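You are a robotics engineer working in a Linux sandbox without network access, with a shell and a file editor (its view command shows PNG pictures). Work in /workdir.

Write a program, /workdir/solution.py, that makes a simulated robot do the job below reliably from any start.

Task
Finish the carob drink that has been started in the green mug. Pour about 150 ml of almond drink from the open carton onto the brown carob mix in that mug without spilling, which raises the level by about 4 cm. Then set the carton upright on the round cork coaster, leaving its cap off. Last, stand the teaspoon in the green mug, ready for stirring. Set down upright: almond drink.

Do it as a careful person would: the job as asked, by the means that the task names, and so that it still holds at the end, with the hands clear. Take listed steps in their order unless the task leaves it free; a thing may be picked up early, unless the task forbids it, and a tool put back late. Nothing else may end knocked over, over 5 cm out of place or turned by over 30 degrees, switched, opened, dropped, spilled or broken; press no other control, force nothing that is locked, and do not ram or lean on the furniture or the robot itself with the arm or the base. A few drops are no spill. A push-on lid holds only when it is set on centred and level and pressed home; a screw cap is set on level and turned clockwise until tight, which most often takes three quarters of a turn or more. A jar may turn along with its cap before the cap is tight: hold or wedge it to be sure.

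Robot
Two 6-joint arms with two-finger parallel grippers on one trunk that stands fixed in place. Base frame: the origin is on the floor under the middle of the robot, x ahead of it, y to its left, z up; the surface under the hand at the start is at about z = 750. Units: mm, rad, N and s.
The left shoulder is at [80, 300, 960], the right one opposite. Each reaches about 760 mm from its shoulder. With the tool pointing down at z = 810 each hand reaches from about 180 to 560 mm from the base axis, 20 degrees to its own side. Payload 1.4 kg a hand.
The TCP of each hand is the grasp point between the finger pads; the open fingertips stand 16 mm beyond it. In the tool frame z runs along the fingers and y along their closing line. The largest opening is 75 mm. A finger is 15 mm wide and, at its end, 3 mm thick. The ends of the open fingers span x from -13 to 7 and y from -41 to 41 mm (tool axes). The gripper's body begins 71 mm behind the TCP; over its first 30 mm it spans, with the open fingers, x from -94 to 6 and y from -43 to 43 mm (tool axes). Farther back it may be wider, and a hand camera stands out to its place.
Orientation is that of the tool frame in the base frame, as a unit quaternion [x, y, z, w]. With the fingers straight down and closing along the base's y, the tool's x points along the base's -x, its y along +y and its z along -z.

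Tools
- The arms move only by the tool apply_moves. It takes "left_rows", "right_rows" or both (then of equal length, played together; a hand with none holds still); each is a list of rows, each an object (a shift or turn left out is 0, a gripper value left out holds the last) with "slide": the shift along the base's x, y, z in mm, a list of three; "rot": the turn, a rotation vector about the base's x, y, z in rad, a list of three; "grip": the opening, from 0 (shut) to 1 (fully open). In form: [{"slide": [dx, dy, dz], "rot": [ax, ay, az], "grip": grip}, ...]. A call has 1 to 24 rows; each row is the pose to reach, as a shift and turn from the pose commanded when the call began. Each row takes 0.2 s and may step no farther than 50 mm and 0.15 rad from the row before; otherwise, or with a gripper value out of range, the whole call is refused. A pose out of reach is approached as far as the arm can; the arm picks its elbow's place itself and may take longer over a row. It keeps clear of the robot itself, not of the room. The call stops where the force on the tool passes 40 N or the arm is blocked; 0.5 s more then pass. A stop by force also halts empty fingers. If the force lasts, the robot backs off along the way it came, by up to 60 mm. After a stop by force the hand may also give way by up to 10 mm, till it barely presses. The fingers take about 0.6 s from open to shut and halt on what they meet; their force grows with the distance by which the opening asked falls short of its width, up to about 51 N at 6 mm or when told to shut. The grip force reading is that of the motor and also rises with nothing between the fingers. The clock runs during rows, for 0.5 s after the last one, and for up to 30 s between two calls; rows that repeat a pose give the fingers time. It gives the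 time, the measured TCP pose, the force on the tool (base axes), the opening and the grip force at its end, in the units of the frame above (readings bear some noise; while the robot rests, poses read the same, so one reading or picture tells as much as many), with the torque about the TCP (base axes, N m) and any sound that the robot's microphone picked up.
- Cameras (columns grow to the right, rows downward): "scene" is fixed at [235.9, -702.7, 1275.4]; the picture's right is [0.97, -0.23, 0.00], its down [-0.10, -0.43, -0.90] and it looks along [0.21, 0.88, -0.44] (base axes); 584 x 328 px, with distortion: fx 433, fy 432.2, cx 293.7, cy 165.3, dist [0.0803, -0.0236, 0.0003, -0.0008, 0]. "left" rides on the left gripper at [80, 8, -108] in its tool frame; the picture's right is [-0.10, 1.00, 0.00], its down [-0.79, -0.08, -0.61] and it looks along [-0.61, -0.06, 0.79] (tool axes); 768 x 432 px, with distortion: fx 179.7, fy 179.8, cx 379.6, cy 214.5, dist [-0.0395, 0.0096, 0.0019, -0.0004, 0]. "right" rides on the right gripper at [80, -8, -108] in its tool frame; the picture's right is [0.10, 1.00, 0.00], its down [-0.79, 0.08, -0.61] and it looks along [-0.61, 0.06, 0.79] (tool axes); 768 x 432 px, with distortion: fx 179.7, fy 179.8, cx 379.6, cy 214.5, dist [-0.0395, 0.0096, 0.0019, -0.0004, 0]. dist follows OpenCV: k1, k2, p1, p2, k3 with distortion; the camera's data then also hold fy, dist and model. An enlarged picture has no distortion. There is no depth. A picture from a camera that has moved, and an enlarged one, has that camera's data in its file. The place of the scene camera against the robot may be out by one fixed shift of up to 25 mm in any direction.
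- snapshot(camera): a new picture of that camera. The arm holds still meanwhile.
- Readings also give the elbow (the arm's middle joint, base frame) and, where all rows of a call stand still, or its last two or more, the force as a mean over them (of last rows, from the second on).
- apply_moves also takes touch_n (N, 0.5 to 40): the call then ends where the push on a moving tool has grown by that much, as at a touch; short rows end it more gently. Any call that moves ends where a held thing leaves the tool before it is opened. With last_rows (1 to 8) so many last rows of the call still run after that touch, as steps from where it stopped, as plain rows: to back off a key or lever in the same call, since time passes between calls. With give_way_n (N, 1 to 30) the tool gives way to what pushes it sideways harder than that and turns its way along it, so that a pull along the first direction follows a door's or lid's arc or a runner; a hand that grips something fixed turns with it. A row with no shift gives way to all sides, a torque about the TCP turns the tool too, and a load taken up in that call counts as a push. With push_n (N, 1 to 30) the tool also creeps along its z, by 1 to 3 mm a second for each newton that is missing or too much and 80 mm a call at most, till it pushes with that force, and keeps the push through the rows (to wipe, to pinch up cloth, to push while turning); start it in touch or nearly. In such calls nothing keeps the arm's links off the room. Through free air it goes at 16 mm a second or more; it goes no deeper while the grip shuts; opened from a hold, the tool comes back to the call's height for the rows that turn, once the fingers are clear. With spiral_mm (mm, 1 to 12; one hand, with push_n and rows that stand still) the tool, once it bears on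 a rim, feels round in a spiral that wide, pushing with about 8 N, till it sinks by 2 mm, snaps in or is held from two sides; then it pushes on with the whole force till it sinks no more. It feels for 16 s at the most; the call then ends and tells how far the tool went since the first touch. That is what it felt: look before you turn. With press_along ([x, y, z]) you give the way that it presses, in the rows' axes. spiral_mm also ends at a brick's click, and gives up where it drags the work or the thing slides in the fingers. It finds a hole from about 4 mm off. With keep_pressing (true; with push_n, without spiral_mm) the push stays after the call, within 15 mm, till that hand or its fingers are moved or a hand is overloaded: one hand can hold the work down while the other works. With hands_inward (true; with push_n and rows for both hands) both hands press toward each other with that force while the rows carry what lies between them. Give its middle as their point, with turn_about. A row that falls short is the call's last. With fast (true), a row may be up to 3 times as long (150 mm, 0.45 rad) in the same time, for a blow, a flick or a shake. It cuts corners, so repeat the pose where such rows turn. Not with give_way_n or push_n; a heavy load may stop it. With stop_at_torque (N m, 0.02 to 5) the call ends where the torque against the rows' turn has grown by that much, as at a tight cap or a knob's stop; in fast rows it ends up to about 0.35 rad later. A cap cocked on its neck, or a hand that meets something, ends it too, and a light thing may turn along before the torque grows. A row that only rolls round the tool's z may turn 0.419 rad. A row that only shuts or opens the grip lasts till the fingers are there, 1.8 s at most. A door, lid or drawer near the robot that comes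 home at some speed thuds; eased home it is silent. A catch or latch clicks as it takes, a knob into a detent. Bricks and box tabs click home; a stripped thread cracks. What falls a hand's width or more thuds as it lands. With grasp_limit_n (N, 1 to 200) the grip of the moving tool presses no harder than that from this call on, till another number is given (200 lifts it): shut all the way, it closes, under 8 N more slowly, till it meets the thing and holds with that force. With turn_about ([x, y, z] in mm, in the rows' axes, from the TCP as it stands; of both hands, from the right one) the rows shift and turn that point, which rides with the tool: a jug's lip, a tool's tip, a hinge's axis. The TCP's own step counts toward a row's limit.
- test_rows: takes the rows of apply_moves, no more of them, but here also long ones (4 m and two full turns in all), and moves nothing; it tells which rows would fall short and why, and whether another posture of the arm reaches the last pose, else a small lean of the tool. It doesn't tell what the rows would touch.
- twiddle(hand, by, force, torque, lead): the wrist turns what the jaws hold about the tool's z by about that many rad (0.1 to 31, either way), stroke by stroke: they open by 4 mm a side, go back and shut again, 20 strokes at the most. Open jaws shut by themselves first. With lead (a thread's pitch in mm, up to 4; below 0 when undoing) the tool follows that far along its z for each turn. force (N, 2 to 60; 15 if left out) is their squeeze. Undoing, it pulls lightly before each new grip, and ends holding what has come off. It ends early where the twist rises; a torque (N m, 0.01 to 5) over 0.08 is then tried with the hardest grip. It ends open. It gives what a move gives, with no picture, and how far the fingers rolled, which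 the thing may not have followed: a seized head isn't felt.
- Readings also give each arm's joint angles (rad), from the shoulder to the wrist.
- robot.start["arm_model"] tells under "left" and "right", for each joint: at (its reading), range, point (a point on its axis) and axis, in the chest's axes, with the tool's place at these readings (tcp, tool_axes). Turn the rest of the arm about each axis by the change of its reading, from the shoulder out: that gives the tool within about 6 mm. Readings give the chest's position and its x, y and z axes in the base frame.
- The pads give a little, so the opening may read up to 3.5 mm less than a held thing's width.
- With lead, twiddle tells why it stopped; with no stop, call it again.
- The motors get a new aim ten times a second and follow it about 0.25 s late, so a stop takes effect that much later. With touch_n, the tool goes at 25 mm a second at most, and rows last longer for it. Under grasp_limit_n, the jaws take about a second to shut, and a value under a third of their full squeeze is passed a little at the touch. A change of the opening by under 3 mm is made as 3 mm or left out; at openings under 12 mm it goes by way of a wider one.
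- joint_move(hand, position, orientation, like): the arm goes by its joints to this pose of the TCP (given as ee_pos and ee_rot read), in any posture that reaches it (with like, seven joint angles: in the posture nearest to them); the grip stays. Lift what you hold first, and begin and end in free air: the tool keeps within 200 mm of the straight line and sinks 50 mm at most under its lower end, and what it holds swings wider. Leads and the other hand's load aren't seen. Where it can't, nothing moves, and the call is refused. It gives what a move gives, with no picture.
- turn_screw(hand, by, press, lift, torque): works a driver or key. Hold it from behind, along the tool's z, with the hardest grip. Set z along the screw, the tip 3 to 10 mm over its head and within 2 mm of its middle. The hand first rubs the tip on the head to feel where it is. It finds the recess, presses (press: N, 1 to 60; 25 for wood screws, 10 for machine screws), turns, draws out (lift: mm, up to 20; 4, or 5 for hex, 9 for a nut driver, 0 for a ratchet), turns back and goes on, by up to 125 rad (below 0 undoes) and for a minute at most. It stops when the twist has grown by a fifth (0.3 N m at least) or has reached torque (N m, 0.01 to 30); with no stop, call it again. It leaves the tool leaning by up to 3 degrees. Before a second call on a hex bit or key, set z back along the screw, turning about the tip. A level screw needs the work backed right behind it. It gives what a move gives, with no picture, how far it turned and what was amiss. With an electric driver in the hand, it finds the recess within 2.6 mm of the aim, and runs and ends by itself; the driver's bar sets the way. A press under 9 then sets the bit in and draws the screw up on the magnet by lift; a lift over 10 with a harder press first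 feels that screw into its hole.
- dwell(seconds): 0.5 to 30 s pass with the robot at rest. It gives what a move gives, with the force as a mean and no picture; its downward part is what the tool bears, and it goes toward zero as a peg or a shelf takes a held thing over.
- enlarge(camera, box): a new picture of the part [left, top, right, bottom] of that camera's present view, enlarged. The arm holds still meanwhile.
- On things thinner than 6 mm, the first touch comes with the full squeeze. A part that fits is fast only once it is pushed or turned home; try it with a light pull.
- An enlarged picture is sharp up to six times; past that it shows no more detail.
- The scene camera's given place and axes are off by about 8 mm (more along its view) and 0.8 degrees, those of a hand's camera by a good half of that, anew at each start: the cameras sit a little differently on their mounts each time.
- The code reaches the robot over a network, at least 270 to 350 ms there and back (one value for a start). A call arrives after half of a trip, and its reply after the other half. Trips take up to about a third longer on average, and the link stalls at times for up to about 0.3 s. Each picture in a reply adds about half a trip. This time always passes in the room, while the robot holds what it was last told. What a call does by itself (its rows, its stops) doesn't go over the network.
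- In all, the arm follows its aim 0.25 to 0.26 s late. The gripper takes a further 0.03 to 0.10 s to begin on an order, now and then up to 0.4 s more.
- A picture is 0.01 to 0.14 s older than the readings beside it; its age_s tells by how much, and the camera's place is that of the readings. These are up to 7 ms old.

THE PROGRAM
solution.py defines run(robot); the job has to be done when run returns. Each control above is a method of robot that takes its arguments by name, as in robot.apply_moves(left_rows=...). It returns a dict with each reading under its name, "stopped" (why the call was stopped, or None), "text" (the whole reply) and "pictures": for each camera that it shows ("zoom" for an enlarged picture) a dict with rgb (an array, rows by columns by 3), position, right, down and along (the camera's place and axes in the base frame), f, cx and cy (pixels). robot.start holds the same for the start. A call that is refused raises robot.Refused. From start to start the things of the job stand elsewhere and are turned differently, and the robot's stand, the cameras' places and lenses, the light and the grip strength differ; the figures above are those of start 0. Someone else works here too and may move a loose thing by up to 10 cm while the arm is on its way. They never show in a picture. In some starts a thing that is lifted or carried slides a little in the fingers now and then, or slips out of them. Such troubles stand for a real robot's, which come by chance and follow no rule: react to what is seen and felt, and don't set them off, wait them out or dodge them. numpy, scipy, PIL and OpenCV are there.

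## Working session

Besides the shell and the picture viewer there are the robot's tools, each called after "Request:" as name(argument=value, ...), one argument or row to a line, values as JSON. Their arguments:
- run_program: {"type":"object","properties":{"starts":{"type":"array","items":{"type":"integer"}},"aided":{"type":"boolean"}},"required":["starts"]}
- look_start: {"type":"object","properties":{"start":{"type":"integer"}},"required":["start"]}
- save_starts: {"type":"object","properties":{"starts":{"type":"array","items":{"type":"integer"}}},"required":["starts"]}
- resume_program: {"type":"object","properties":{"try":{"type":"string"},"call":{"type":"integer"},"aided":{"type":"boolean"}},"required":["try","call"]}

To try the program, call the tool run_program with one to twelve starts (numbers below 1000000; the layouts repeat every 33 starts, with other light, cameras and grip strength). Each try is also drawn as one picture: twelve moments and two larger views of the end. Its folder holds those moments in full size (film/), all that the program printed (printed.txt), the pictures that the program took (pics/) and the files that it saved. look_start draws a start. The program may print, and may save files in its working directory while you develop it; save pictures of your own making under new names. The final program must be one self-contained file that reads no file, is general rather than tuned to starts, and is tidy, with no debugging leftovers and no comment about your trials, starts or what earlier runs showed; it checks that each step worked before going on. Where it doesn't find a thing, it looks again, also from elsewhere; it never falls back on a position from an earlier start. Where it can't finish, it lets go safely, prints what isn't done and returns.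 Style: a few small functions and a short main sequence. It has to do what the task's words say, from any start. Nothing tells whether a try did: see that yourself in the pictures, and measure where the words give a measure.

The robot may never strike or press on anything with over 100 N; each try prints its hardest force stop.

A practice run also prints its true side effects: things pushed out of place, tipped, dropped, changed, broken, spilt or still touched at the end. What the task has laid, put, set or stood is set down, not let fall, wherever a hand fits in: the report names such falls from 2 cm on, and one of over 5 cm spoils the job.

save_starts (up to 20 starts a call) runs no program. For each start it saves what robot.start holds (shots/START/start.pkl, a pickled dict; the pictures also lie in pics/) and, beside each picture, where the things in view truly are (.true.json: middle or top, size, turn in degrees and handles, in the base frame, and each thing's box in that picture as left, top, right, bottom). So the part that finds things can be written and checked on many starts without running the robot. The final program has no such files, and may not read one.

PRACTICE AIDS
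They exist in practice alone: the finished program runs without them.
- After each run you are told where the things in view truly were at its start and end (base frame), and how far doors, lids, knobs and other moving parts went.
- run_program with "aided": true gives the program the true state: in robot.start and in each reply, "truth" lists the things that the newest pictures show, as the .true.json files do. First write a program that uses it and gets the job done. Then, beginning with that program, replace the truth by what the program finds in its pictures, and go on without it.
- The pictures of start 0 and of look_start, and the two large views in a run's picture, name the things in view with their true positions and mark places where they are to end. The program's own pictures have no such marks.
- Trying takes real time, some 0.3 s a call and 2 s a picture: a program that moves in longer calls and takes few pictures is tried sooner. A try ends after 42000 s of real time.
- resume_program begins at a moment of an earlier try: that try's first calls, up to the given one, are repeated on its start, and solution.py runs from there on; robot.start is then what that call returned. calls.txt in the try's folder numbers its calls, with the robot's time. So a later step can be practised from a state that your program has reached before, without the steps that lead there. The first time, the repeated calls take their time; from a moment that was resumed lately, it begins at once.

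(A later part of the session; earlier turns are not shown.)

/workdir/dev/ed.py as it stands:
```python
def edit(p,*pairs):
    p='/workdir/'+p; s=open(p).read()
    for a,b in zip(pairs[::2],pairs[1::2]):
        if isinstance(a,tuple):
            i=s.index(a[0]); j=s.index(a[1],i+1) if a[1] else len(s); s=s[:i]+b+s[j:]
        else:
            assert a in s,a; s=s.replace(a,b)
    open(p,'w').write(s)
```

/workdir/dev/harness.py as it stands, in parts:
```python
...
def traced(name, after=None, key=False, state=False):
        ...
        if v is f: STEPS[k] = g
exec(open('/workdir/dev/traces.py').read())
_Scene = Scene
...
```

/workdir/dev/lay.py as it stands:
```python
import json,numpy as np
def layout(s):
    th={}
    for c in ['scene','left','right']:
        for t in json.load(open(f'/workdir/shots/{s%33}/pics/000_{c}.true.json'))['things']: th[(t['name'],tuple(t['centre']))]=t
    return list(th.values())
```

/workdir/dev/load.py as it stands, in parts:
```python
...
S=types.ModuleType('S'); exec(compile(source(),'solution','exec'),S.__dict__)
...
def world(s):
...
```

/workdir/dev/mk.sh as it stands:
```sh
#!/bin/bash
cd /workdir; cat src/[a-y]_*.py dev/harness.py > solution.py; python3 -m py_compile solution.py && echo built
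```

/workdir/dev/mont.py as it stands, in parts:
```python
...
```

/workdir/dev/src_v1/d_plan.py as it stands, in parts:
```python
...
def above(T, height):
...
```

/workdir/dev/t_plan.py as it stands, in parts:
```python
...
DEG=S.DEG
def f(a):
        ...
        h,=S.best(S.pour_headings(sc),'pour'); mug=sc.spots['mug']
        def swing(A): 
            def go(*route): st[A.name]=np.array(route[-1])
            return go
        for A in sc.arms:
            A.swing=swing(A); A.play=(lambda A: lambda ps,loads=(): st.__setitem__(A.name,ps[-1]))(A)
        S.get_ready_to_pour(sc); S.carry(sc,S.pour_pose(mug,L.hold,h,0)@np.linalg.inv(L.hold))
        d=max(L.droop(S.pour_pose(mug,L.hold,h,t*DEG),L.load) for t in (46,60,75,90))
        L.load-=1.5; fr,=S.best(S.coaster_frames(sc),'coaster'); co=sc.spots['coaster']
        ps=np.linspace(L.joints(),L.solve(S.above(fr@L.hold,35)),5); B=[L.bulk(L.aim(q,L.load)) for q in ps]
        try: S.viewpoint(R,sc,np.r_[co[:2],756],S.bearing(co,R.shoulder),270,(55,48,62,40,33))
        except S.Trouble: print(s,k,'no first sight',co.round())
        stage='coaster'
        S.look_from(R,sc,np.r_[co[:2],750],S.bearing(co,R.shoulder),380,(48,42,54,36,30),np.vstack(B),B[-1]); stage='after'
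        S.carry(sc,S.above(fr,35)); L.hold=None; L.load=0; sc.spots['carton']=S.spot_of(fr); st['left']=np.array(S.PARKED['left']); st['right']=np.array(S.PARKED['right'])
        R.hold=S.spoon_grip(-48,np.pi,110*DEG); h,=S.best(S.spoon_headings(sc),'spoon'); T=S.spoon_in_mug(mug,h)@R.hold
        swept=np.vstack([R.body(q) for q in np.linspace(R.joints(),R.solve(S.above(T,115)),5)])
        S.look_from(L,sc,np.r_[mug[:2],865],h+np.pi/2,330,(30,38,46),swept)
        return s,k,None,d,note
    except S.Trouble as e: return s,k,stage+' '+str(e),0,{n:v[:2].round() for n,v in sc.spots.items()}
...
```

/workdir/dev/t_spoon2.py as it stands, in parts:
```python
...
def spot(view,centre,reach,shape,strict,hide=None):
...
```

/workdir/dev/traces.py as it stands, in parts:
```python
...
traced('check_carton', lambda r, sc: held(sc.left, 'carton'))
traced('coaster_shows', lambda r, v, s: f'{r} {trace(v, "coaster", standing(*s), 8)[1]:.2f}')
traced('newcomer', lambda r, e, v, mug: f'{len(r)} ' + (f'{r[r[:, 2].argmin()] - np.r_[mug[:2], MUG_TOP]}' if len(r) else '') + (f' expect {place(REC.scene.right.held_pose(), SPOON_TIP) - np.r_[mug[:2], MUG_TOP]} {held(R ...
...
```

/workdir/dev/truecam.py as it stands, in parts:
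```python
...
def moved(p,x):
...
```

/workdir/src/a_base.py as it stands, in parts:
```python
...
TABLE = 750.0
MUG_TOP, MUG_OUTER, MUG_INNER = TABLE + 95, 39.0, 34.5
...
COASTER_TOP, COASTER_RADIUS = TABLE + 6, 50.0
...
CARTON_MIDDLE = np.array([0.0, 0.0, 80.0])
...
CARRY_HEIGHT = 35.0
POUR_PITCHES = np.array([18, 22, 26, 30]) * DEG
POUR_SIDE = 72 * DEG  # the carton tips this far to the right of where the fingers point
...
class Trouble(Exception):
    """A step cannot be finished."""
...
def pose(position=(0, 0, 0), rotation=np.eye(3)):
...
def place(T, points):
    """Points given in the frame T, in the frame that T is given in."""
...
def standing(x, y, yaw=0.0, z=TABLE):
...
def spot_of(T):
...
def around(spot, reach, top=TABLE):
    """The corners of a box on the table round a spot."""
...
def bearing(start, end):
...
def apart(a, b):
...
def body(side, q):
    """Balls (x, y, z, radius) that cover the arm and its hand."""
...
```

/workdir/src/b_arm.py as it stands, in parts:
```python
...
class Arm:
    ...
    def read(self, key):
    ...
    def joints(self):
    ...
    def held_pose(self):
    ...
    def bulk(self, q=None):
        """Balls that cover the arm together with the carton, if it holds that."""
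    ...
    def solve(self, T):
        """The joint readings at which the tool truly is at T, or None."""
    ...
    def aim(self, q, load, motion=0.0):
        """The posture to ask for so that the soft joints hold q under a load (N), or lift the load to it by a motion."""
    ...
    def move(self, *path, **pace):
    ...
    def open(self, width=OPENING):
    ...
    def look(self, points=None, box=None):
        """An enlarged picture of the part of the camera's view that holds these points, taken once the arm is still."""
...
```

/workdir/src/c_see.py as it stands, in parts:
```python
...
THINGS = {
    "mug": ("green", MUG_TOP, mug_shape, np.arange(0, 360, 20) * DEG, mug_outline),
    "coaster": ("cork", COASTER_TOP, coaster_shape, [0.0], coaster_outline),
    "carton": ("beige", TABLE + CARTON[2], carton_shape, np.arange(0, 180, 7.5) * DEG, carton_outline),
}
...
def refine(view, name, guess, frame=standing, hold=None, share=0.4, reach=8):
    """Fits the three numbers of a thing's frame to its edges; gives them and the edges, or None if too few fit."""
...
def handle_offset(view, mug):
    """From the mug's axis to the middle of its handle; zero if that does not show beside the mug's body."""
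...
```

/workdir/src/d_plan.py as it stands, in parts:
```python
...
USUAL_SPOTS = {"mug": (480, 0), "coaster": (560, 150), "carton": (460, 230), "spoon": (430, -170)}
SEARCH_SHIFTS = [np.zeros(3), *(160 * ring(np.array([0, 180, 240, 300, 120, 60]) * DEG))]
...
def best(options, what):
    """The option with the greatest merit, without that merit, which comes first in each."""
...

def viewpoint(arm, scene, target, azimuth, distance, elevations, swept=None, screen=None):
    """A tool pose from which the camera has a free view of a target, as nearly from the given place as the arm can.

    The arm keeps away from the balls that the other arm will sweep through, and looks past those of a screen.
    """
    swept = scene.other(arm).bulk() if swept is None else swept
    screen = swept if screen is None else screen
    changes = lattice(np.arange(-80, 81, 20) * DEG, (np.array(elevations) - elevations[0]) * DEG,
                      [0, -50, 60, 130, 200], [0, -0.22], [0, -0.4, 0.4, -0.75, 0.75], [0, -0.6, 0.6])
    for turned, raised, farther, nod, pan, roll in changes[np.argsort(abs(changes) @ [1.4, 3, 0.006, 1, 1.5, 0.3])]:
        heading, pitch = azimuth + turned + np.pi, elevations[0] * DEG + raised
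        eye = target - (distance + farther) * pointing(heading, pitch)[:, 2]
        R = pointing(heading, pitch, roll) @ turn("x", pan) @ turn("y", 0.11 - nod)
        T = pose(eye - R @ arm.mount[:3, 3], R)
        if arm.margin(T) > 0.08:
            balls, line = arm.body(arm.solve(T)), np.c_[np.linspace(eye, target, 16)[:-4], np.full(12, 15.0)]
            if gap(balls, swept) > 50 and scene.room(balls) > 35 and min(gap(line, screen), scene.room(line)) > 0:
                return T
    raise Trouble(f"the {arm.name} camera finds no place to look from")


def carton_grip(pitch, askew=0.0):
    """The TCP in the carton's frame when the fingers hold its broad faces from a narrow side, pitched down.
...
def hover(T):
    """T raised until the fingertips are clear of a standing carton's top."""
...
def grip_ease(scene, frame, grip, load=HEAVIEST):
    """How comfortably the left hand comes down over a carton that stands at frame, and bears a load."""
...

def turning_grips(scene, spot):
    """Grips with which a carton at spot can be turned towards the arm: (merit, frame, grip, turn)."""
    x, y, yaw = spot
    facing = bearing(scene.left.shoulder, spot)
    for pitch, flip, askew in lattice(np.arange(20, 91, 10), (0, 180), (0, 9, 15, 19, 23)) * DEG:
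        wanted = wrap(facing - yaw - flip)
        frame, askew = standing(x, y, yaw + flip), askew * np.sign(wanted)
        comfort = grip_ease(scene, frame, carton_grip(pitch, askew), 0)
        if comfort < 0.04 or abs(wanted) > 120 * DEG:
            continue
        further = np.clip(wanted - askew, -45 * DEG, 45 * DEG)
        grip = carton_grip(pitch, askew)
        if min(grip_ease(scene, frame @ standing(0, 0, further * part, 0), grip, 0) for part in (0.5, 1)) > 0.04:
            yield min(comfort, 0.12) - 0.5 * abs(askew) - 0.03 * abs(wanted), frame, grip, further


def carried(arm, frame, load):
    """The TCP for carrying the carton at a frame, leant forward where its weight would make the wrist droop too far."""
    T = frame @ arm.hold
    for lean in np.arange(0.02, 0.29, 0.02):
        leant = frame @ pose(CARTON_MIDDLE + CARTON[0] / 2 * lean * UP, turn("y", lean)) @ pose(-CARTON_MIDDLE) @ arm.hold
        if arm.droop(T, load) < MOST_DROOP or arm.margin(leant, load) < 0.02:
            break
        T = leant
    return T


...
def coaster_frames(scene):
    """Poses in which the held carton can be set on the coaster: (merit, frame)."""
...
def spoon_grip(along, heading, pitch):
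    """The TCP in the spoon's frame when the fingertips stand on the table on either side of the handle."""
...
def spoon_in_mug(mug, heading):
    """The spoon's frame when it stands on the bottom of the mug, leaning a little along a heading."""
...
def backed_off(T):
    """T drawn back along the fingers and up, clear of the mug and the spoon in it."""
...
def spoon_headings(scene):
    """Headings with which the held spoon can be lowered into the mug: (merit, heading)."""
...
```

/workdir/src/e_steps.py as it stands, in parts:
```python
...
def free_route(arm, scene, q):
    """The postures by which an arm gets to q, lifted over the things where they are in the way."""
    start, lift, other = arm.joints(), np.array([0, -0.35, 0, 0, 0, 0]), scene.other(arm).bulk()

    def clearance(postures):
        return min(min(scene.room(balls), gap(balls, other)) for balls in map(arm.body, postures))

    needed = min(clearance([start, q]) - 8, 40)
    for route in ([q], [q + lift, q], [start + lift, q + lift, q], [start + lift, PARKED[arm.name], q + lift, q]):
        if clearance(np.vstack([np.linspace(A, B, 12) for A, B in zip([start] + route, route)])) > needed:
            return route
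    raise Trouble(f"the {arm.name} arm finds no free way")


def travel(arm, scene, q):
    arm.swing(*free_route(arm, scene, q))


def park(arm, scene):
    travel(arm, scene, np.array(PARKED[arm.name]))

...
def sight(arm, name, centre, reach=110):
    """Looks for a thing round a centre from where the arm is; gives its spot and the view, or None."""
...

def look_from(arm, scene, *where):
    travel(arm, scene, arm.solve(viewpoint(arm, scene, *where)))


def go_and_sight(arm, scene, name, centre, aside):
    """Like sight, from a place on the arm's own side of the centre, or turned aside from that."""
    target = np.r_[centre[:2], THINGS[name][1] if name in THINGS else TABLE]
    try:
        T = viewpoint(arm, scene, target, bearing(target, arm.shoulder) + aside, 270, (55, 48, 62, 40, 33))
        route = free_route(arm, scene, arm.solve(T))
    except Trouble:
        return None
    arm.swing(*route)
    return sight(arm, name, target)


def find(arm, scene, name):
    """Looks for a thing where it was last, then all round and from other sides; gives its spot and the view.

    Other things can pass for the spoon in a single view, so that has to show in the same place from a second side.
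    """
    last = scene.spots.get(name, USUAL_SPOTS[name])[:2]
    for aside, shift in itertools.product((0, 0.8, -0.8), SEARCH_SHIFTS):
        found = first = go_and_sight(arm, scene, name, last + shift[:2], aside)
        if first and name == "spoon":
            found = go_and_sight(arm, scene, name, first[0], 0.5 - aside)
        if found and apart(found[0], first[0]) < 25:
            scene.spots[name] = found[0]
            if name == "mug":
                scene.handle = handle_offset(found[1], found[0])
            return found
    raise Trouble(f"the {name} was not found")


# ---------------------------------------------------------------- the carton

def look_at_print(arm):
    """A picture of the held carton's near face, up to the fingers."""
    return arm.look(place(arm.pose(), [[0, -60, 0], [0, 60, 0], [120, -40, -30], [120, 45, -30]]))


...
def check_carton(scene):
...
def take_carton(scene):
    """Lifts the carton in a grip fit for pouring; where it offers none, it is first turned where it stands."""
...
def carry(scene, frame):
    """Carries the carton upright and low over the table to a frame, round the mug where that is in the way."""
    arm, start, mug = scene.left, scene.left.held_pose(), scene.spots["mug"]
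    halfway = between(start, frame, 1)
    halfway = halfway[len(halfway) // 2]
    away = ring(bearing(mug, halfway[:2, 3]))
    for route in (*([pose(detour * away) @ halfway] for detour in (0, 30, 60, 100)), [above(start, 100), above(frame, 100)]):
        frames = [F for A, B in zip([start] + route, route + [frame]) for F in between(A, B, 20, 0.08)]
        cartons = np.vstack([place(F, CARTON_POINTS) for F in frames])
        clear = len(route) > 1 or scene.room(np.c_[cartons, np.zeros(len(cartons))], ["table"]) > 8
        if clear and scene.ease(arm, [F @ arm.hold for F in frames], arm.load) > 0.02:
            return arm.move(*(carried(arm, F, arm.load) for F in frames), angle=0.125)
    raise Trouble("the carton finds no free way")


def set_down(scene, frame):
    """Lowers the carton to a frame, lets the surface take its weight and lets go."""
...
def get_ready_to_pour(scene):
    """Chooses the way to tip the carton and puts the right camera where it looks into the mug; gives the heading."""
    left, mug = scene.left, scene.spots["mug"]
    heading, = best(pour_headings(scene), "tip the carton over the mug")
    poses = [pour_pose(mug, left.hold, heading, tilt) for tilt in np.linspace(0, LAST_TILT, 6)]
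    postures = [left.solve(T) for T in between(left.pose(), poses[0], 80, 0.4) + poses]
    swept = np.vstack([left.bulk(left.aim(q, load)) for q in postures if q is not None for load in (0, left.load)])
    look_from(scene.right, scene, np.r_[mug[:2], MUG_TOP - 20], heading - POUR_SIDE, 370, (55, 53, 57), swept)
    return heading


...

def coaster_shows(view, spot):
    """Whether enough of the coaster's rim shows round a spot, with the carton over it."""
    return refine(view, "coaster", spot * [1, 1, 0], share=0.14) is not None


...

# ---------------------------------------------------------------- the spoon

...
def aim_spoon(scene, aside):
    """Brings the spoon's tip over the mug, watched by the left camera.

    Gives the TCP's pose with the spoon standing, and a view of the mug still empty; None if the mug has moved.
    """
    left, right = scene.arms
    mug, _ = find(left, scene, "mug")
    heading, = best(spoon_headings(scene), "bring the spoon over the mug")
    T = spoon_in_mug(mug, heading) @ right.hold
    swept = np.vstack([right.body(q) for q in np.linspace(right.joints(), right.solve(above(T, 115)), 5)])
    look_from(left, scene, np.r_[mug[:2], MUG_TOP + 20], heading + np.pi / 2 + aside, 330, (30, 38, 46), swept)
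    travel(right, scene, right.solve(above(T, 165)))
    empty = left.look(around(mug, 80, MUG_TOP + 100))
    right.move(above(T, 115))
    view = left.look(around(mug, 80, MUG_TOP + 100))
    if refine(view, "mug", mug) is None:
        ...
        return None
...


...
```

```bash
cd /workdir/dev; python3 - <<'E'
from ed import edit
edit('src/d_plan.py',
('def viewpoint(','    swept = scene'),
'''def viewpoints(arm, scene, target, azimuth, distance, elevations, swept=None, screen=None):
    """Postures in which the camera has a free view of a target, first those that are nearest to the given place.

    The arm keeps away from the balls that the other arm will sweep through, and looks past those of a screen.
    """
''',
'''                return T
    raise Trouble(f"the {arm.name} camera finds no place to look from")
''','''                yield arm.solve(T)
''',
'''def carried(arm''','''def upright(frame):
    """The frame of a carton at carrying height, straightened up about its middle."""
    return standing(*place(frame, CARTON_MIDDLE)[:2], spot_of(frame)[2], TABLE + CARRY_HEIGHT)


def carried(arm''')
edit('src/e_steps.py',
'''in the way."""
    start, lift''','''in the way; or None."""
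    start, lift''',
'''            return route
    raise Trouble(f"the {arm.name} arm finds no free way")


def travel(arm, scene, q):
    arm.swing(*free_route(arm, scene, q))
''','''            return route
    return None


def travel(arm, scene, q):
    route = free_route(arm, scene, q)
    if route is None:
        raise Trouble(f"the {arm.name} arm finds no free way")
    arm.swing(*route)
''',
('def look_from(','# ---------------------------------------------------------------- the carton'),
'''def look_from(arm, scene, *where):
    """Takes a camera to the first of the viewpoints that it can get to; False if there is none."""
    for q in itertools.islice(viewpoints(arm, scene, *where), 25):
        if route := free_route(arm, scene, q):
            arm.swing(*route)
            return True
    return False


def go_and_sight(arm, scene, name, centre, aside):
    """Like sight, from a place on the arm's own side of the centre, or turned aside from that."""
    target = np.r_[centre[:2], THINGS[name][1] if name in THINGS else TABLE]
    if look_from(arm, scene, target, bearing(target, arm.shoulder) + aside, 270, (55, 48, 62, 40, 33)):
        return sight(arm, name, target)
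    return None


def search(arm, scene, name):
    """Looks for a thing where it was last, then all round and from other sides; gives its spot and the view, or None.

    Other things can pass for the spoon in a single view, so that has to show in the same place from a second side.
    """
    last = scene.spots.get(name, USUAL_SPOTS[name])[:2]
    for aside, shift in itertools.product((0, 0.8, -0.8), SEARCH_SHIFTS):
        found = first = go_and_sight(arm, scene, name, last + shift[:2], aside)
        if first and name == "spoon":
            found = go_and_sight(arm, scene, name, first[0], 0.5 - aside)
        if found and apart(found[0], first[0]) < 25:
            scene.spots[name] = found[0]
            if name == "mug":
                scene.handle = handle_offset(found[1], found[0])
            return found
    return None


def find(arm, scene, name):
    found = search(arm, scene, name)
    if found is None:
        raise Trouble(f"the {name} was not found")
    return found


''',
'arm, start, mug = scene.left, scene.left.held_pose(), scene','arm, start, mug = scene.left, upright(scene.left.held_pose()), scene',
'''    look_from(scene.right, scene, np.r_[mug[:2], MUG_TOP - 20], heading - POUR_SIDE, 370, (55, 53, 57), swept)
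''','''    if not look_from(scene.right, scene, np.r_[mug[:2], MUG_TOP - 20], heading - POUR_SIDE, 370, (55, 53, 57), swept):
        raise Trouble("the right camera finds no place to look into the mug from")
''',
('def coaster_shows(','# ---------------------------------------------------------------- the spoon'),
'''def coaster_near(view, spot):
    """The coaster's spot and edges if enough of its rim shows round the given spot, under the carton; else None."""
    return refine(view, "coaster", spot * [1, 1, 0], share=0.25)


def hover_over_coaster(scene, aside):
    """Carries the carton over the coaster, whose spot the right camera then corrects; goes back if it is not there."""
    left, right = scene.arms
    coaster, waiting = scene.spots["coaster"], upright(left.held_pose())
    frame, = best(coaster_frames(scene), "reach the coaster")
    postures = np.linspace(left.joints(), left.solve(above(frame @ left.hold, CARRY_HEIGHT)), 5)
    bulks = [left.bulk(left.aim(q, left.load)) for q in postures]
    if not look_from(right, scene, np.r_[coaster[:2], TABLE], bearing(coaster, right.shoulder) + aside, 380,
                     (48, 42, 54, 36, 30), np.vstack(bulks), bulks[-1]):
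        return False
    check_carton(scene)
    carry(scene, above(frame, CARRY_HEIGHT))
    check_carton(scene)
    seen = coaster_near(right.look(around(coaster, 80)), coaster)
    if seen:
        scene.spots["coaster"] = seen[0]
    else:
        carry(scene, waiting)
    return bool(seen)


def set_carton_on_coaster(scene):
    """Sets the carton on the coaster and looks that it stands there."""
    left, right = scene.arms
    if left.hold is None:
        search(left, scene, "coaster")
        take_carton(scene)
    if not ("coaster" in scene.spots and hover_over_coaster(scene, 0)):
        find(right, scene, "coaster")
        if not any(hover_over_coaster(scene, aside) for aside in (0, 0.7, -0.7)):
            raise Trouble("the coaster was not seen under the carton")
    coaster = scene.spots["coaster"]
    set_down(scene, standing(*coaster[:2], spot_of(left.held_pose())[2], COASTER_TOP))
    first = right.look(around(coaster, 80))
    park(right, scene)
    carton, second = find(left, scene, "carton")
    if apart(carton, coaster) > 22 or not (coaster_near(first, coaster) or coaster_near(second, coaster)):
        raise Trouble("the carton did not come to stand on the coaster")


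''',
'''    look_from(left, scene, np.r_[mug[:2], MUG_TOP + 20], heading + np.pi / 2 + aside, 330, (30, 38, 46), swept)
''','''    if not look_from(left, scene, np.r_[mug[:2], MUG_TOP + 20], heading + np.pi / 2 + aside, 330, (30, 38, 46), swept):
        return None
''',
'None if the mug has moved.','None if the mug is not seen there.')
edit('dev/traces.py',"""traced('coaster_shows', lambda r, v, s: f'{r} {trace""","""traced('coaster_near', lambda r, v, s: f'{r and (r[0] - s)[:2]} {trace""")
s=open('t_plan.py').read()
i=s.index("        L.load-=1.5"); j=s.index("        return s,k,None")
s=s[:i]+"""        L.load-=1.5; co=sc.spots['coaster']; stage='coaster'
        S.check_carton=lambda sc:None; S.coaster_near=lambda v,s:(s,); R.look=lambda *a:None
        if not S.hover_over_coaster(sc,0): raise S.Trouble('no view')
        fr=S.standing(*co[:2],S.spot_of(L.held_pose())[2],756); st['left']=L.solve(fr@L.hold); L.hold=None; L.load=0; sc.spots['carton']=S.spot_of(fr); L.move(S.above(S.hover(L.pose()),20)); stage='after'
        S.park(R,sc)
        if not S.look_from(L,sc,np.r_[co[:2],941],S.bearing(co,L.shoulder),270,(55,48,62,40,33)): raise S.Trouble('no carton view')
        S.park(L,sc); stage='spoon'
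        R.hold=S.spoon_grip(-48,np.pi,110*DEG); h,=S.best(S.spoon_headings(sc),'spoon'); T=S.spoon_in_mug(mug,h)@R.hold
        swept=np.vstack([R.body(q) for q in np.linspace(R.joints(),R.solve(S.above(T,115)),5)])
        if not S.look_from(L,sc,np.r_[mug[:2],865],h+np.pi/2,330,(30,38,46),swept): raise S.Trouble('no view')
        S.travel(R,sc,R.solve(S.above(T,165))); R.move(T,S.backed_off(T),S.above(S.backed_off(T),80)); R.hold=None; S.park(R,sc); S.park(L,sc)
"""+s[j:]
open('t_plan.py','w').write(s)
E
sh mk.sh; time timeout 570 python3 t_plan.py 13
```

```text
built
(2, 6, 'spoon no way was found to spoon', 0, {'mug': array([671.,  70.]), 'coaster': array([605., 177.]), 'spoon': array([ 327., -186.]), 'carton': array([605., 177.])})
(10, 1, 'coaster no way was found to reach the coaster', 0, {'mug': array([472., -49.]), 'coaster': array([776.,  16.]), 'spoon': array([ 430., -168.])})
(11, 2, 'pour no way was found to turn', 0, {'mug': array([486.,  55.]), 'coaster': array([623.,  84.]), 'carton': array([631., 266.]), 'spoon': array([332., -94.])})
(16, 8, 'pour no way was found to grip', 0, {'mug': array([390.,  40.]), 'coaster': array([598., 157.]), 'carton': array([298., 207.]), 'spoon': array([ 450., -149.])})
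(22, 8, 'pour no way was found to grip', 0, {'mug': array([396., -12.]), 'coaster': array([595., 213.]), 'carton': array([322., 242.]), 'spoon': array([ 485., -257.])})
(29, 11, 'pour no way was found to grip', 0, {'mug': array([436., -46.]), 'coaster': array([436., 228.]), 'carton': array([299., 199.]), 'spoon': array([ 495., -199.])})
(32, 5, 'pour no way was found to turn', 0, {'mug': array([ 466., -115.]), 'coaster': array([617., -39.]), 'carton': array([695., 117.]), 'spoon': array([ 580., -230.])})
(32, 8, 'pour no way was found to turn', 0, {'mug': array([ 466., -115.]), 'coaster': array([617., -39.]), 'carton': array([673., 198.]), 'spoon': array([ 580., -230.])})
(32, 11, 'pour no way was found to turn', 0, {'mug': array([ 466., -115.]), 'coaster': array([617., -39.]), 'carton': array([628., 222.]), 'spoon': array([ 580., -230.])})
429 droop [0.18 0.22 0.25 0.29] turns 81
real	3m38.285s
user	7m10.390s
sys	0m0.694s
```

```bash
cd /workdir/dev; python3 - <<'E'
import sys; sys.path.insert(0,'.')
from load import *
DEG=S.DEG
for s,c in ((16,(298,207)),(22,(322,242)),(29,(299,199)),(22,(340,300)),(22,(300,300))):
    sc=world(s); sc.spots['carton'][:2]=c; a=S.bearing(sc.left.shoulder,c); print(s,c,round(a/DEG),'yaw',sc.spots['carton'][2]/DEG)
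    for p in (18,30):
        print('  ',' '.join(f'{S.grip_ease(sc,S.standing(*c,a+d*DEG),S.carton_grip(p*DEG)):5.2f}' for d in range(-90,91,10)))
E
```

```text
16 (298, 207) -21 yaw -37.0
   -0.61 -0.47 -0.25  0.10  0.15  0.15 -0.03 -0.15 -0.21 -0.23 -0.21 -0.15 -0.03 -0.04  0.02  0.10 -0.25 -0.47 -0.61
   -0.34 -0.16  0.08  0.30  0.30  0.28  0.15  0.05 -0.00 -0.02 -0.00 -0.15 -0.15 -0.11 -0.05  0.04  0.08 -0.16 -0.34
22 (322, 242) -12 yaw -25.0
   -0.59 -0.44 -0.20  0.16  0.16  0.16 -0.00 -0.11 -0.18 -0.21 -0.18 -0.11 -0.00  0.16  0.16  0.16 -0.20 -0.44 -0.59
   -0.31 -0.12  0.13  0.30  0.30  0.30  0.17  0.08  0.02  0.00  0.01  0.01  0.04  0.10  0.18  0.30  0.13 -0.12 -0.31
29 (299, 199) -23 yaw 59.99999999999999
   -0.61 -0.46 -0.24  0.13  0.15  0.15 -0.02 -0.14 -0.21 -0.23 -0.21 -0.14 -0.02 -0.04  0.01  0.09 -0.24 -0.46 -0.61
   -0.33 -0.15  0.10  0.30  0.30  0.29  0.15  0.06  0.00 -0.01 -0.11 -0.14 -0.14 -0.11 -0.06  0.03  0.10 -0.15 -0.33
22 (340, 300) 0 yaw -25.0
   -0.58 -0.41 -0.15  0.15  0.17  0.18  0.03 -0.08 -0.15 -0.17 -0.15 -0.08  0.03  0.18  0.17  0.15 -0.15 -0.41 -0.58
   -0.29 -0.09  0.16  0.30  0.30  0.30  0.19  0.10  0.05  0.03  0.05  0.10  0.19  0.30  0.30  0.30  0.16 -0.09 -0.29
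22 (300, 300) 0 yaw -25.0
   -0.64 -0.51 -0.32 -0.02  0.14  0.14 -0.05 -0.17 -0.23 -0.24 -0.23 -0.17 -0.05  0.13  0.14 -0.02 -0.32 -0.51 -0.64
   -0.37 -0.20  0.02  0.26  0.26  0.13  0.02 -0.06 -0.02 -0.04 -0.02 -0.09 -0.03  0.06  0.18  0.26  0.02 -0.20 -0.37
```

```bash
cd /workdir/dev; python3 - <<'E'
from ed import edit
edit('src/d_plan.py',
'''def turning_grips(scene, spot):
    """Grips with which a carton at spot can be turned towards the arm: (merit, frame, grip, turn)."""
    x, y, yaw = spot
    facing = bearing(scene.left.shoulder, spot)
''','''def facings(scene, spot):
    """The ways that a carton at spot could face, by how well it can then be gripped for pouring: (merit, yaw)."""
    for change in np.arange(-60, 61, 10) * DEG:
        yaw = bearing(scene.left.shoulder, spot) + change
        comfort = grip_ease(scene, standing(spot[0], spot[1], yaw), carton_grip(POUR_PITCHES[0]))
        yield min(comfort, 0.13) - 0.01 * abs(change), yaw


def turning_grips(scene, spot):
    """Grips with which a carton at spot can be turned to face a better way: (merit, frame, grip, turn)."""
    x, y, yaw = spot
    facing, = best(facings(scene, spot), "turn the carton")
''')
E
sh mk.sh; time timeout 570 python3 t_plan.py 13
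```

```text
built
(2, 6, 'spoon no way was found to spoon', 0, {'mug': array([671.,  70.]), 'coaster': array([605., 177.]), 'spoon': array([ 327., -186.]), 'carton': array([605., 177.])})
(10, 1, 'coaster no way was found to reach the coaster', 0, {'mug': array([472., -49.]), 'coaster': array([776.,  16.]), 'spoon': array([ 430., -168.])})
(11, 2, 'pour no way was found to turn', 0, {'mug': array([486.,  55.]), 'coaster': array([623.,  84.]), 'carton': array([631., 266.]), 'spoon': array([332., -94.])})
(32, 5, 'pour no way was found to turn', 0, {'mug': array([ 466., -115.]), 'coaster': array([617., -39.]), 'carton': array([695., 117.]), 'spoon': array([ 580., -230.])})
(32, 8, 'pour no way was found to turn', 0, {'mug': array([ 466., -115.]), 'coaster': array([617., -39.]), 'carton': array([673., 198.]), 'spoon': array([ 580., -230.])})
(32, 11, 'pour no way was found to turn', 0, {'mug': array([ 466., -115.]), 'coaster': array([617., -39.]), 'carton': array([628., 222.]), 'spoon': array([ 580., -230.])})
429 droop [0.18 0.22 0.25 0.29] turns 84
real	3m15.020s
user	6m25.441s
sys	0m0.633s
```

```bash
cd /workdir/dev; rm -rf src_v4; cp -r ../src src_v4; ls only.txt 2>/dev/null
```

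```text
(no output)
```

Request:
run_program(
  starts=[140,154,175,197,213,228],
  aided=false,
)

```text
start 140: the program ran to its end; ended at 310 s after 184 calls; force stops 0; side effects: none; picture: runs/044_start140/film.png
truly, at the start (base frame, mm): almond drink carton middle [363.0, 113.0, 851.0], turned 120.0 degrees; mug middle [526.0, 4.0, 797.0], turned 93.0 degrees; coaster middle [526.0, 279.0, 753.0], turned 5.0 degrees; teaspoon middle [359.0, -100.0, 757.0], turned 44.0 degrees; lid middle [350.0, 320.0, 755.0], turned -90.0 degrees; kitchen scale tare button middle [472.0, 441.0, 769.0], slid to -0.0 (shut 0.0, open 2.0); lid middle [675.0, 275.0, 849.0], turned -75.0 degrees; kitchen scale middle [555.0, 500.0, 759.0], turned -87.0 degrees; carob jar middle [675.0, 275.0, 801.0], turned -75.0 degrees; small dish middle [675.0, -345.0, 763.0], turned -90.0 degrees; napkin middle [561.0, -576.0, 752.0], its own corners [[489.0, -491.0, 751.0], [486.0, -503.0, 752.0], [494.0, -500.0, 753.0], [496.0, -499.0, 755.0]], 27% lying open; small dish middle [715.0, 40.0, 763.0], turned -90.0 degrees
truly, at the end (base frame, mm): almond drink carton middle [523.0, 278.0, 857.0], turned 169.0 degrees; mug middle [526.0, 4.0, 797.0], turned 93.0 degrees; coaster middle [526.0, 279.0, 753.0], turned 5.0 degrees; teaspoon middle [544.0, -2.0, 820.0], turned -137.0 degrees; lid middle [350.0, 320.0, 755.0], turned -90.0 degrees; kitchen scale tare button middle [472.0, 441.0, 769.0], slid to -0.0 (shut 0.0, open 2.0)
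truly, parts that move: kitchen scale tare button slides from 0 (shut) to 2 (open) mm: -0 at the start, -0 to -0 on the way, -0 at the end; syrup bottle flip lid turns from 0 (shut) to 150 (open) degrees: -0 at the start, -0 to -0 on the way, -0 at the end
[43] read_level True 23.8 goal 63.8
[71] read_level True 36.1 goal 63.8
[74] read_level True 36.5 goal 63.8
[113] read_level True 61.7 goal 63.8
Done: the level has risen by 38 mm, the carton is on the coaster and the spoon stands in the mug.

start 154: the program ran to its end; ended at 271 s after 155 calls; force stops 0; side effects: none; picture: runs/044_start154/film.png
truly, at the start (base frame, mm): almond drink carton middle [413.0, 233.0, 851.0], turned -25.0 degrees; mug middle [403.0, 5.0, 797.0], turned 69.0 degrees; coaster middle [595.0, 213.0, 753.0], turned 100.0 degrees; teaspoon middle [485.0, -257.0, 757.0], turned 131.0 degrees; lid middle [400.0, 320.0, 755.0], turned -90.0 degrees; kitchen scale tare button middle [522.0, 441.0, 769.0], slid to -0.0 (shut 0.0, open 2.0); lid middle [721.0, 275.0, 849.0], turned -75.0 degrees; carob jar middle [721.0, 275.0, 801.0], turned -75.0 degrees; kitchen scale middle [605.0, 500.0, 759.0], turned -87.0 degrees; small dish middle [721.0, -345.0, 763.0], turned -90.0 degrees; napkin middle [611.0, -576.0, 752.0], its own corners [[539.0, -491.0, 751.0], [536.0, -503.0, 752.0], [544.0, -500.0, 753.0], [546.0, -499.0, 755.0]], 27% lying open; small dish middle [760.0, 40.0, 763.0], turned -90.0 degrees
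truly, at the end (base frame, mm): almond drink carton middle [593.0, 209.0, 857.0], turned -9.0 degrees; mug middle [403.0, 5.0, 797.0], turned 69.0 degrees; coaster middle [595.0, 213.0, 753.0], turned 100.0 degrees; teaspoon middle [406.0, 7.0, 820.0], turned -137.0 degrees; lid middle [400.0, 320.0, 755.0], turned -90.0 degrees; kitchen scale tare button middle [522.0, 441.0, 769.0], slid to -0.0 (shut 0.0, open 2.0)
truly, parts that move: kitchen scale tare button slides from 0 (shut) to 2 (open) mm: -0 at the start, -0 to -0 on the way, -0 at the end; syrup bottle flip lid turns from 0 (shut) to 150 (open) degrees: -0 at the start, -0 to -0 on the way, -0 at the end
[1] !! left hand out of reach, approached as far as the arm can row 2 (row 2: joint 4 at its end (1 is at the shoulder); short by 10.0 mm and 0.0 rad)
[43] read_level True 23.6 goal 63.6
[79] read_level True 65.7 goal 63.6
Done: the level has risen by 42 mm, the carton is on the coaster and the spoon stands in the mug.

start 175: the program ran to its end; ended at 375 s after 221 calls; force stops 0; side effects: none; picture: runs/044_start175/film.png
truly, at the start (base frame, mm): almond drink carton middle [459.0, 189.0, 851.0], turned 131.0 degrees; mug middle [464.0, -32.0, 797.0], turned 115.0 degrees; coaster middle [696.0, 8.0, 753.0], turned -158.0 degrees; teaspoon middle [430.0, -168.0, 757.0], turned 30.0 degrees; lid middle [550.0, 270.0, 755.0], turned -90.0 degrees; kitchen scale tare button middle [672.0, 391.0, 769.0], slid to -0.0 (shut 0.0, open 2.0); lid middle [777.0, 225.0, 849.0], turned -75.0 degrees; carob jar middle [777.0, 225.0, 801.0], turned -75.0 degrees; kitchen scale middle [755.0, 450.0, 759.0], turned -87.0 degrees; small dish middle [777.0, -395.0, 763.0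], turned -90.0 degrees
truly, at the end (base frame, mm): almond drink carton middle [700.0, 4.0, 857.0], turned 156.0 degrees; mug middle [464.0, -32.0, 797.0], turned 115.0 degrees; coaster middle [696.0, 8.0, 753.0], turned -158.0 degrees; teaspoon middle [488.0, -36.0, 820.0], turned -135.0 degrees
truly, parts that move: kitchen scale tare button slides from 0 (shut) to 2 (open) mm: -0 at the start, -0 to -0 on the way, -0 at the end; syrup bottle flip lid turns from 0 (shut) to 150 (open) degrees: -0 at the start, -0 to -0 on the way, -0 at the end
[43] read_level True 23.1 goal 63.1
[68] read_level True 33.9 goal 63.1
[71] read_level True 35.3 goal 63.1
[102] read_level True 60.1 goal 63.1
[158] !! stopped stopped in row 4 (right hand): the held thing left the tool; the commanded 
stand_spoon: the right hand lost what it held
[180] !! stopped stopped in row 4 (right hand): the held thing left the tool; the commanded 
stand_spoon: the right hand lost what it held
Done: the level has risen by 37 mm, the carton is on the coaster and the spoon stands in the mug.

start 197: the program ran to its end; ended at 379 s after 204 calls; force stops 0; side effects: none; picture: runs/044_start197/film.png
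truly, at the start (base frame, mm): almond drink carton middle [624.0, 138.0, 851.0], turned -97.0 degrees; mug middle [467.0, -97.0, 797.0], turned 86.0 degrees; coaster middle [617.0, -39.0, 753.0], turned 87.0 degrees; teaspoon middle [580.0, -230.0, 757.0], turned 121.0 degrees; lid middle [450.0, 270.0, 755.0], turned -90.0 degrees; kitchen scale tare button middle [572.0, 391.0, 769.0], slid to -0.0 (shut 0.0, open 2.0); kitchen scale middle [655.0, 450.0, 759.0], turned -87.0 degrees; lid middle [735.0, 185.0, 849.0], turned -75.0 degrees; carob jar middle [735.0, 185.0, 801.0], turned -75.0 degrees; small dish middle [735.0, -435.0, 763.0], turned -90.0 degrees; napkin middle [661.0, -626.0, 752.0], its own corners [[589.0, -541.0, 751.0], [586.0, -553.0, 752.0], [594.0, -550.0, 753.0], [596.0, -549.0, 755.0]], 27% lying open
truly, at the end (base frame, mm): almond drink carton middle [611.0, -44.0, 857.0], turned -81.0 degrees; mug middle [467.0, -97.0, 797.0], turned 86.0 degrees; coaster middle [617.0, -39.0, 753.0], turned 87.0 degrees; teaspoon middle [488.0, -111.0, 821.0], turned -147.0 degrees; lid middle [450.0, 270.0, 755.0], turned -90.0 degrees
truly, parts that move: kitchen scale tare button slides from 0 (shut) to 2 (open) mm: -0 at the start, -0 to -0 on the way, -0 at the end; syrup bottle flip lid turns from 0 (shut) to 150 (open) degrees: -0 at the start, -0 to -0 on the way, -0 at the end
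[67] read_level True 22.9 goal 62.9
[101] read_level True 63.5 goal 62.9
stand_spoon: the right hand lost what it held
Done: the level has risen by 41 mm, the carton is on the coaster and the spoon stands in the mug.

start 213: the program ran to its end; ended at 254 s after 144 calls; force stops 0; side effects: none; picture: runs/044_start213/film.png
truly, at the start (base frame, mm): almond drink carton middle [440.0, 304.0, 851.0], turned 149.0 degrees; mug middle [480.0, 56.0, 797.0], turned 97.0 degrees; coaster middle [594.0, 186.0, 753.0], turned -91.0 degrees; teaspoon middle [492.0, -98.0, 757.0], turned -164.0 degrees; lid middle [350.0, 420.0, 755.0], turned -90.0 degrees; kitchen scale tare button middle [472.0, 541.0, 769.0], slid to -0.0 (shut 0.0, open 2.0); napkin middle [561.0, -476.0, 752.0], its own corners [[489.0, -391.0, 751.0], [486.0, -403.0, 752.0], [494.0, -400.0, 753.0], [496.0, -399.0, 755.0]], 27% lying open; kitchen scale middle [555.0, 600.0, 759.0], turned -87.0 degrees; small dish middle [672.0, -245.0, 763.0], turned -90.0 degrees; lid middle [672.0, 375.0, 849.0], turned -75.0 degrees; carob jar middle [672.0, 375.0, 801.0], turned -75.0 degrees
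truly, at the end (base frame, mm): almond drink carton middle [598.0, 184.0, 857.0], turned 169.0 degrees; mug middle [480.0, 56.0, 797.0], turned 97.0 degrees; coaster middle [594.0, 186.0, 753.0], turned -91.0 degrees; teaspoon middle [491.0, 56.0, 820.0], turned -135.0 degrees; lid middle [350.0, 420.0, 755.0], turned -90.0 degrees; kitchen scale tare button middle [472.0, 541.0, 769.0], slid to -0.0 (shut 0.0, open 2.0)
truly, parts that move: kitchen scale tare button slides from 0 (shut) to 2 (open) mm: -0 at the start, -0 to -0 on the way, -0 at the end; syrup bottle flip lid turns from 0 (shut) to 150 (open) degrees: -0 at the start, -0 to -0 on the way, -0 at the end
[43] read_level True 23.9 goal 63.9
[76] read_level True 60.7 goal 63.9
Done: the level has risen by 37 mm, the carton is on the coaster and the spoon stands in the mug.

start 228: the program ran to its end; ended at 260 s after 146 calls; force stops 0; side effects: none; picture: runs/044_start228/film.png
truly, at the start (base frame, mm): almond drink carton middle [375.0, 194.0, 851.0], turned 103.0 degrees; mug middle [425.0, 52.0, 797.0], turned 135.0 degrees; coaster middle [571.0, 156.0, 753.0], turned 1.0 degrees; teaspoon middle [344.0, -85.0, 757.0], turned -161.0 degrees; lid middle [400.0, 320.0, 755.0], turned -90.0 degrees; kitchen scale tare button middle [522.0, 441.0, 769.0], slid to -0.0 (shut 0.0, open 2.0); lid middle [685.0, 346.0, 849.0], turned -75.0 degrees; carob jar middle [685.0, 346.0, 801.0], turned -75.0 degrees; kitchen scale middle [605.0, 500.0, 759.0], turned -87.0 degrees; small dish middle [685.0, -274.0, 763.0], turned -90.0 degrees; small dish middle [725.0, 111.0, 763.0], turned -90.0 degrees; napkin middle [611.0, -576.0, 752.0], its own corners [[539.0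, -491.0, 751.0], [536.0, -503.0, 752.0], [544.0, -500.0, 753.0], [546.0, -499.0, 755.0]], 27% lying open; syrup bottle flip lid middle [925.0, 191.0, 921.0], turned to -0.0 degrees (shut 0.0, open 150.0); syrup bottle middle [925.0, 191.0, 833.0], turned -96.0 degrees; lid middle [900.0, 501.0, 859.0], turned -82.0 degrees; painted mug middle [800.0, -27.0, 801.0], turned -90.0 degrees
truly, at the end (base frame, mm): almond drink carton middle [574.0, 156.0, 857.0], turned 165.0 degrees; mug middle [425.0, 52.0, 797.0], turned 135.0 degrees; coaster middle [571.0, 156.0, 753.0], turned 1.0 degrees; teaspoon middle [452.0, 54.0, 820.0], turned -123.0 degrees; lid middle [400.0, 320.0, 755.0], turned -90.0 degrees; kitchen scale tare button middle [522.0, 441.0, 769.0], slid to -0.0 (shut 0.0, open 2.0)
truly, parts that move: kitchen scale tare button slides from 0 (shut) to 2 (open) mm: -0 at the start, -0 to -0 on the way, -0 at the end; syrup bottle flip lid turns from 0 (shut) to 150 (open) degrees: -0 at the start, -0 to -0 on the way, -0 at the end
[1] !! left hand out of reach, approached as far as the arm can row 2 (row 2: joint 4 at its end (1 is at the shoulder); short by 10.0 mm and 0.0 rad)
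[43] read_level True 24.1 goal 64.1
[77] read_level True 64.8 goal 64.1
Done: the level has risen by 41 mm, the carton is on the coaster and the spoon stands in the mug.
```

```bash
cd /workdir/runs; for s in 140 175; do echo == $s; grep -E "stream_width|drink_level" 044_start$s/trace.txt | awk '/stream_width/{w=$3;next}{printf "%s w%s L%s %s tilt%s ld%s | ", $1,w,$3,$4,$6,$8; w=""}END{print ""}' | cut -c1-2600; done; sed -n '/stand_spoon t/,$p' 044_start175/trace.txt | cut -c1-150; echo; sed -n '/stand_spoon t/,$p' 044_start197/trace.txt | cut -c1-150
```

```text
== 140
[43] w L23.8 t=91.3 tilt1.1 ld7.1 | [50] w0.0 L23.7 t=109.9 tilt51.1 ld7.5 | [52] w0.0 L23.2 t=112.0 tilt54.8 ld6.9 | [54] w0.0 L23.4 t=114.3 tilt59.6 ld7.3 | [56] w0.0 L24.5 t=116.6 tilt63.8 ld6.6 | [58] w0.0 L23.0 t=118.8 tilt69.1 ld7.2 | [60] w0.0 L25.7 t=120.9 tilt72.9 ld7.4 | [62] w0.0 L26.6 t=123.0 tilt77.5 ld7.0 | [64] w3.25 L28.7 t=125.2 tilt83.0 ld7.3 | [66] w2.0 L31.3 t=127.3 tilt83.2 ld7.2 | [68] w3.75 LNone t=129.7 tilt86.8 ld6.8 | [69] w4.375 LNone t=129.7 tilt86.8 ld6.8 | [71] w L36.1 t=136.4 tilt14.4 ld6.1 | [74] w L36.5 t=136.4 tilt14.5 ld6.1 | [83] w0.0 L36.6 t=149.1 tilt50.5 ld6.4 | [85] w0.0 L36.1 t=153.1 tilt54.9 ld6.2 | [87] w0.0 L37.1 t=155.2 tilt59.8 ld6.7 | [89] w0.0 L37.5 t=157.5 tilt63.7 ld6.2 | [91] w0.0 L36.9 t=159.7 tilt68.9 ld6.5 | [93] w0.0 L36.8 t=161.9 tilt73.2 ld6.6 | [97] w0.0 L37.1 t=164.1 tilt77.8 ld6.3 | [99] w0.0 L37.3 t=168.1 tilt82.6 ld6.6 | [101] w2.25 L40.4 t=170.2 tilt86.8 ld6.7 | [103] w4.0 L47.0 t=172.5 tilt89.9 ld6.3 | [104] w3.75 L48.6 t=172.5 tilt89.9 ld6.3 | [105] w3.0 L51.8 t=172.5 tilt89.9 ld6.3 | [107] w2.25 L56.9 t=175.7 tilt90.1 ld6.0 | [108] w2.5 L57.9 t=175.7 tilt90.1 ld6.0 | [109] w2.875 L59.3 t=175.7 tilt90.1 ld6.0 | [110] w2.5 L60.3 t=175.7 tilt90.1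 ld6.0 | [111] w2.625 L62.0 t=175.7 tilt90.1 ld6.0 | [113] w L61.7 t=183.8 tilt14.6 ld5.0 | 
== 175
[43] w L23.1 t=89.2 tilt0.1 ld7.7 | [50] w0.0 L24.4 t=103.9 tilt50.6 ld7.7 | [52] w0.0 L21.6 t=106.0 tilt55.1 ld8.1 | [54] w0.0 L23.5 t=108.2 tilt59.5 ld7.8 | [56] w0.0 L22.9 t=110.3 tilt64.3 ld7.7 | [58] w0.0 L21.6 t=112.5 tilt68.2 ld7.7 | [60] w0.0 L21.7 t=114.8 tilt73.0 ld7.7 | [62] w0.0 L24.9 t=117.0 tilt77.7 ld7.6 | [64] w0.0 L26.3 t=119.1 tilt82.3 ld7.7 | [66] w6.5 LNone t=121.2 tilt86.8 ld7.3 | [68] w L33.9 t=126.6 tilt0.9 ld7.5 | [71] w L35.3 t=126.6 tilt0.9 ld7.5 | [78] w0.0 L34.5 t=138.8 tilt50.6 ld6.5 | [80] w0.0 L34.6 t=140.9 tilt54.9 ld7.0 | [82] w0.0 L34.7 t=143.0 tilt59.7 ld7.0 | [84] w0.0 L35.4 t=145.2 tilt64.1 ld6.7 | [86] w0.0 L35.1 t=147.3 tilt68.4 ld7.4 | [88] w0.0 L35.7 t=149.5 tilt73.5 ld7.0 | [90] w0.0 L34.5 t=151.6 tilt77.4 ld6.5 | [92] w0.0 L34.6 t=153.8 tilt82.3 ld7.0 | [94] w4.25 L40.5 t=155.9 tilt86.5 ld6.8 | [95] w3.0 L41.5 t=155.9 tilt86.5 ld6.8 | [97] w4.25 L48.1 t=158.6 tilt88.3 ld6.5 | [98] w3.0 L49.8 t=158.6 tilt88.3 ld6.5 | [100] w3.5 L58.3 t=161.3 tilt89.2 ld6.1 | [102] w L60.1 t=166.7 tilt1.0 ld5.8 | 
[114] > stand_spoon t=
[115] > take_spoon t=193.8
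[117] sight right mug NONE
[119] sight right mug NONE
[121] sight right mug [470. -50.] 
[121] handle_offset 115.0
[123] spoon score 0.91
[123] sight right spoon [ 431. -169.] 
[125] spoon score 0.91
[125] sight right spoon [ 430. -172.] 
[128] spoon score 0.79
[128] sight right spoon [ 430. -172.] 
[132] touch_down off [5. 1. 3.]
[134] grasp_spoon True z [ 50.   0. -87.] w 5.9
[140] touch_down off [ 0. -1.  3.]
[142] lay_spoon [ 430. -216.]
[144] spoon score 0.87
[144] sight right spoon [ 424. -210.] 
[146] spoon score 0.89
[146] sight right spoon [ 425. -213.] 
[149] spoon score 0.88
[149] sight right spoon [ 428. -214.] 
[155] touch_down off [-1. -1. -4.]
[157] grasp_spoon True z [ 34.  -0. -94.] w 7.4
[158] !! stopped stopped in row 4 (right hand): the held thing left the tool; the commanded 
[158] take_spoon raised the right hand lost what it held
[158] stand_spoon raised the right hand lost what it held
[158] > let_go t=263.9
[162] > stand_spoon t=271.6
[163] > take_spoon t=272.8
[165] sight right mug [471. -50.] 
[165] handle_offset 115.0
[167] spoon score 0.93
[167] sight right spoon [ 432. -274.] 
[169] spoon score 0.93
[169] sight right spoon [ 434. -278.] 
[172] spoon score 0.89
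[172] sight right spoon [ 436. -278.] 
[178] touch_down off [-1.  1. -3.]
[180] !! stopped stopped in row 4 (right hand): the held thing left the tool; the commanded 
[180] grasp_spoon raised the right hand lost what it held
[180] take_spoon raised the right hand lost what it held
[180] stand_spoon raised the right hand lost what it held
[180] > let_go t=300.0
[184] > stand_spoon t=308.3
[185] > take_spoon t=309.5
[187] sight right mug [471. -50.] 
[187] handle_offset 115.0
[189] spoon score 0.83
[189] sight right spoon [ 426. -280.] 
[191] spoon score 0.85
[191] sight right spoon [ 426. -282.] 
[194] spoon score 0.77
[194] sight right spoon [ 430. -281.] 
[200] touch_down off [-0. -1. -3.]
[202] grasp_spoon True z [ 34.  -0. -94.] w 7.0
[205] sight left mug NONE
[207] sight left mug NONE
[209] sight left mug [472. -49.] 
[209] handle_offset 112.0
[214] newcomer 250 [-6. -4. 47.] expect [-5. -4. 40.] tilt 81.5 load 0.0 w 7.0
[220] newcomer 190 [ 17.  10. -16.]

[113] > stand_spoon t=
[114] > take_spoon t=213.7
[116] sight right mug [ 464. -116.] 
[116] handle_offset 88.0
[118] spoon score 0.69
[118] sight right spoon [ 571. -234.] 
[120] spoon score 0.85
[120] sight right spoon [ 577. -232.] 
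[123] spoon score 0.89
[123] sight right spoon [ 580. -232.] 
[126] touch_down off [1. 0. 7.]
[129] grasp_spoon False z [-26.   0. -97.] w 0.0
[132] spoon score 0.87
[132] sight right spoon [ 586. -328.] 
[134] spoon score 0.83
[134] sight right spoon [ 591. -331.] 
[137] spoon score 0.83
[137] sight right spoon [ 592. -330.] 
[142] touch_down off [ 1. -1. -3.]
[144] grasp_spoon raised the right hand lost what it held
[144] take_spoon raised the right hand lost what it held
[144] stand_spoon raised the right hand lost what it held
[144] > let_go t=266.9
[148] > stand_spoon t=276.7
[149] > take_spoon t=278.0
[151] sight right mug [ 464. -116.] 
[151] handle_offset 88.0
[153] spoon score 0.87
[153] sight right spoon [ 575. -342.] 
[155] spoon score 0.84
[155] sight right spoon [ 574. -346.] 
[158] spoon score 0.79
[158] sight right spoon [ 578. -343.] 
[162] touch_down off [-0.  0. -3.]
[164] grasp_spoon True z [-26.   0. -97.] w 6.0
[172] touch_down off [ 4.  1. -3.]
[174] lay_spoon [ 542. -315.]
[176] spoon score 0.74
[176] sight right spoon [ 542. -309.] 
[178] spoon score 0.81
[178] sight right spoon [ 542. -314.] 
[181] spoon score 0.67
[181] sight right spoon [ 545. -315.] 
[187] touch_down off [-0.  1. -3.]
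[189] grasp_spoon True z [ 34.  -0. -94.] w 7.3
[192] sight left mug [ 471. -115.] 
[192] handle_offset 88.0
[197] newcomer 345 [ 2.  1. 42.] expect [-7. -4. 38.] tilt 81.2 load 0.0 w 7.0
[203] newcomer 363 [ 15.   7. -21.]
```

```bash
cd /workdir/dev; python3 pics.py 044_start140 "62-71" 6 0.9 "(230,60,540,380)"; cp m.png m1.png; python3 pics.py 044_start175 "62-68,94-95" 6 0.9 "(230,60,540,380)"; python3 -c "
import cv2,numpy as np
cv2.imwrite('m.png',np.vstack([cv2.imread('m1.png'),cv2.imread('m.png')]))"
```

```text
(no output)
```

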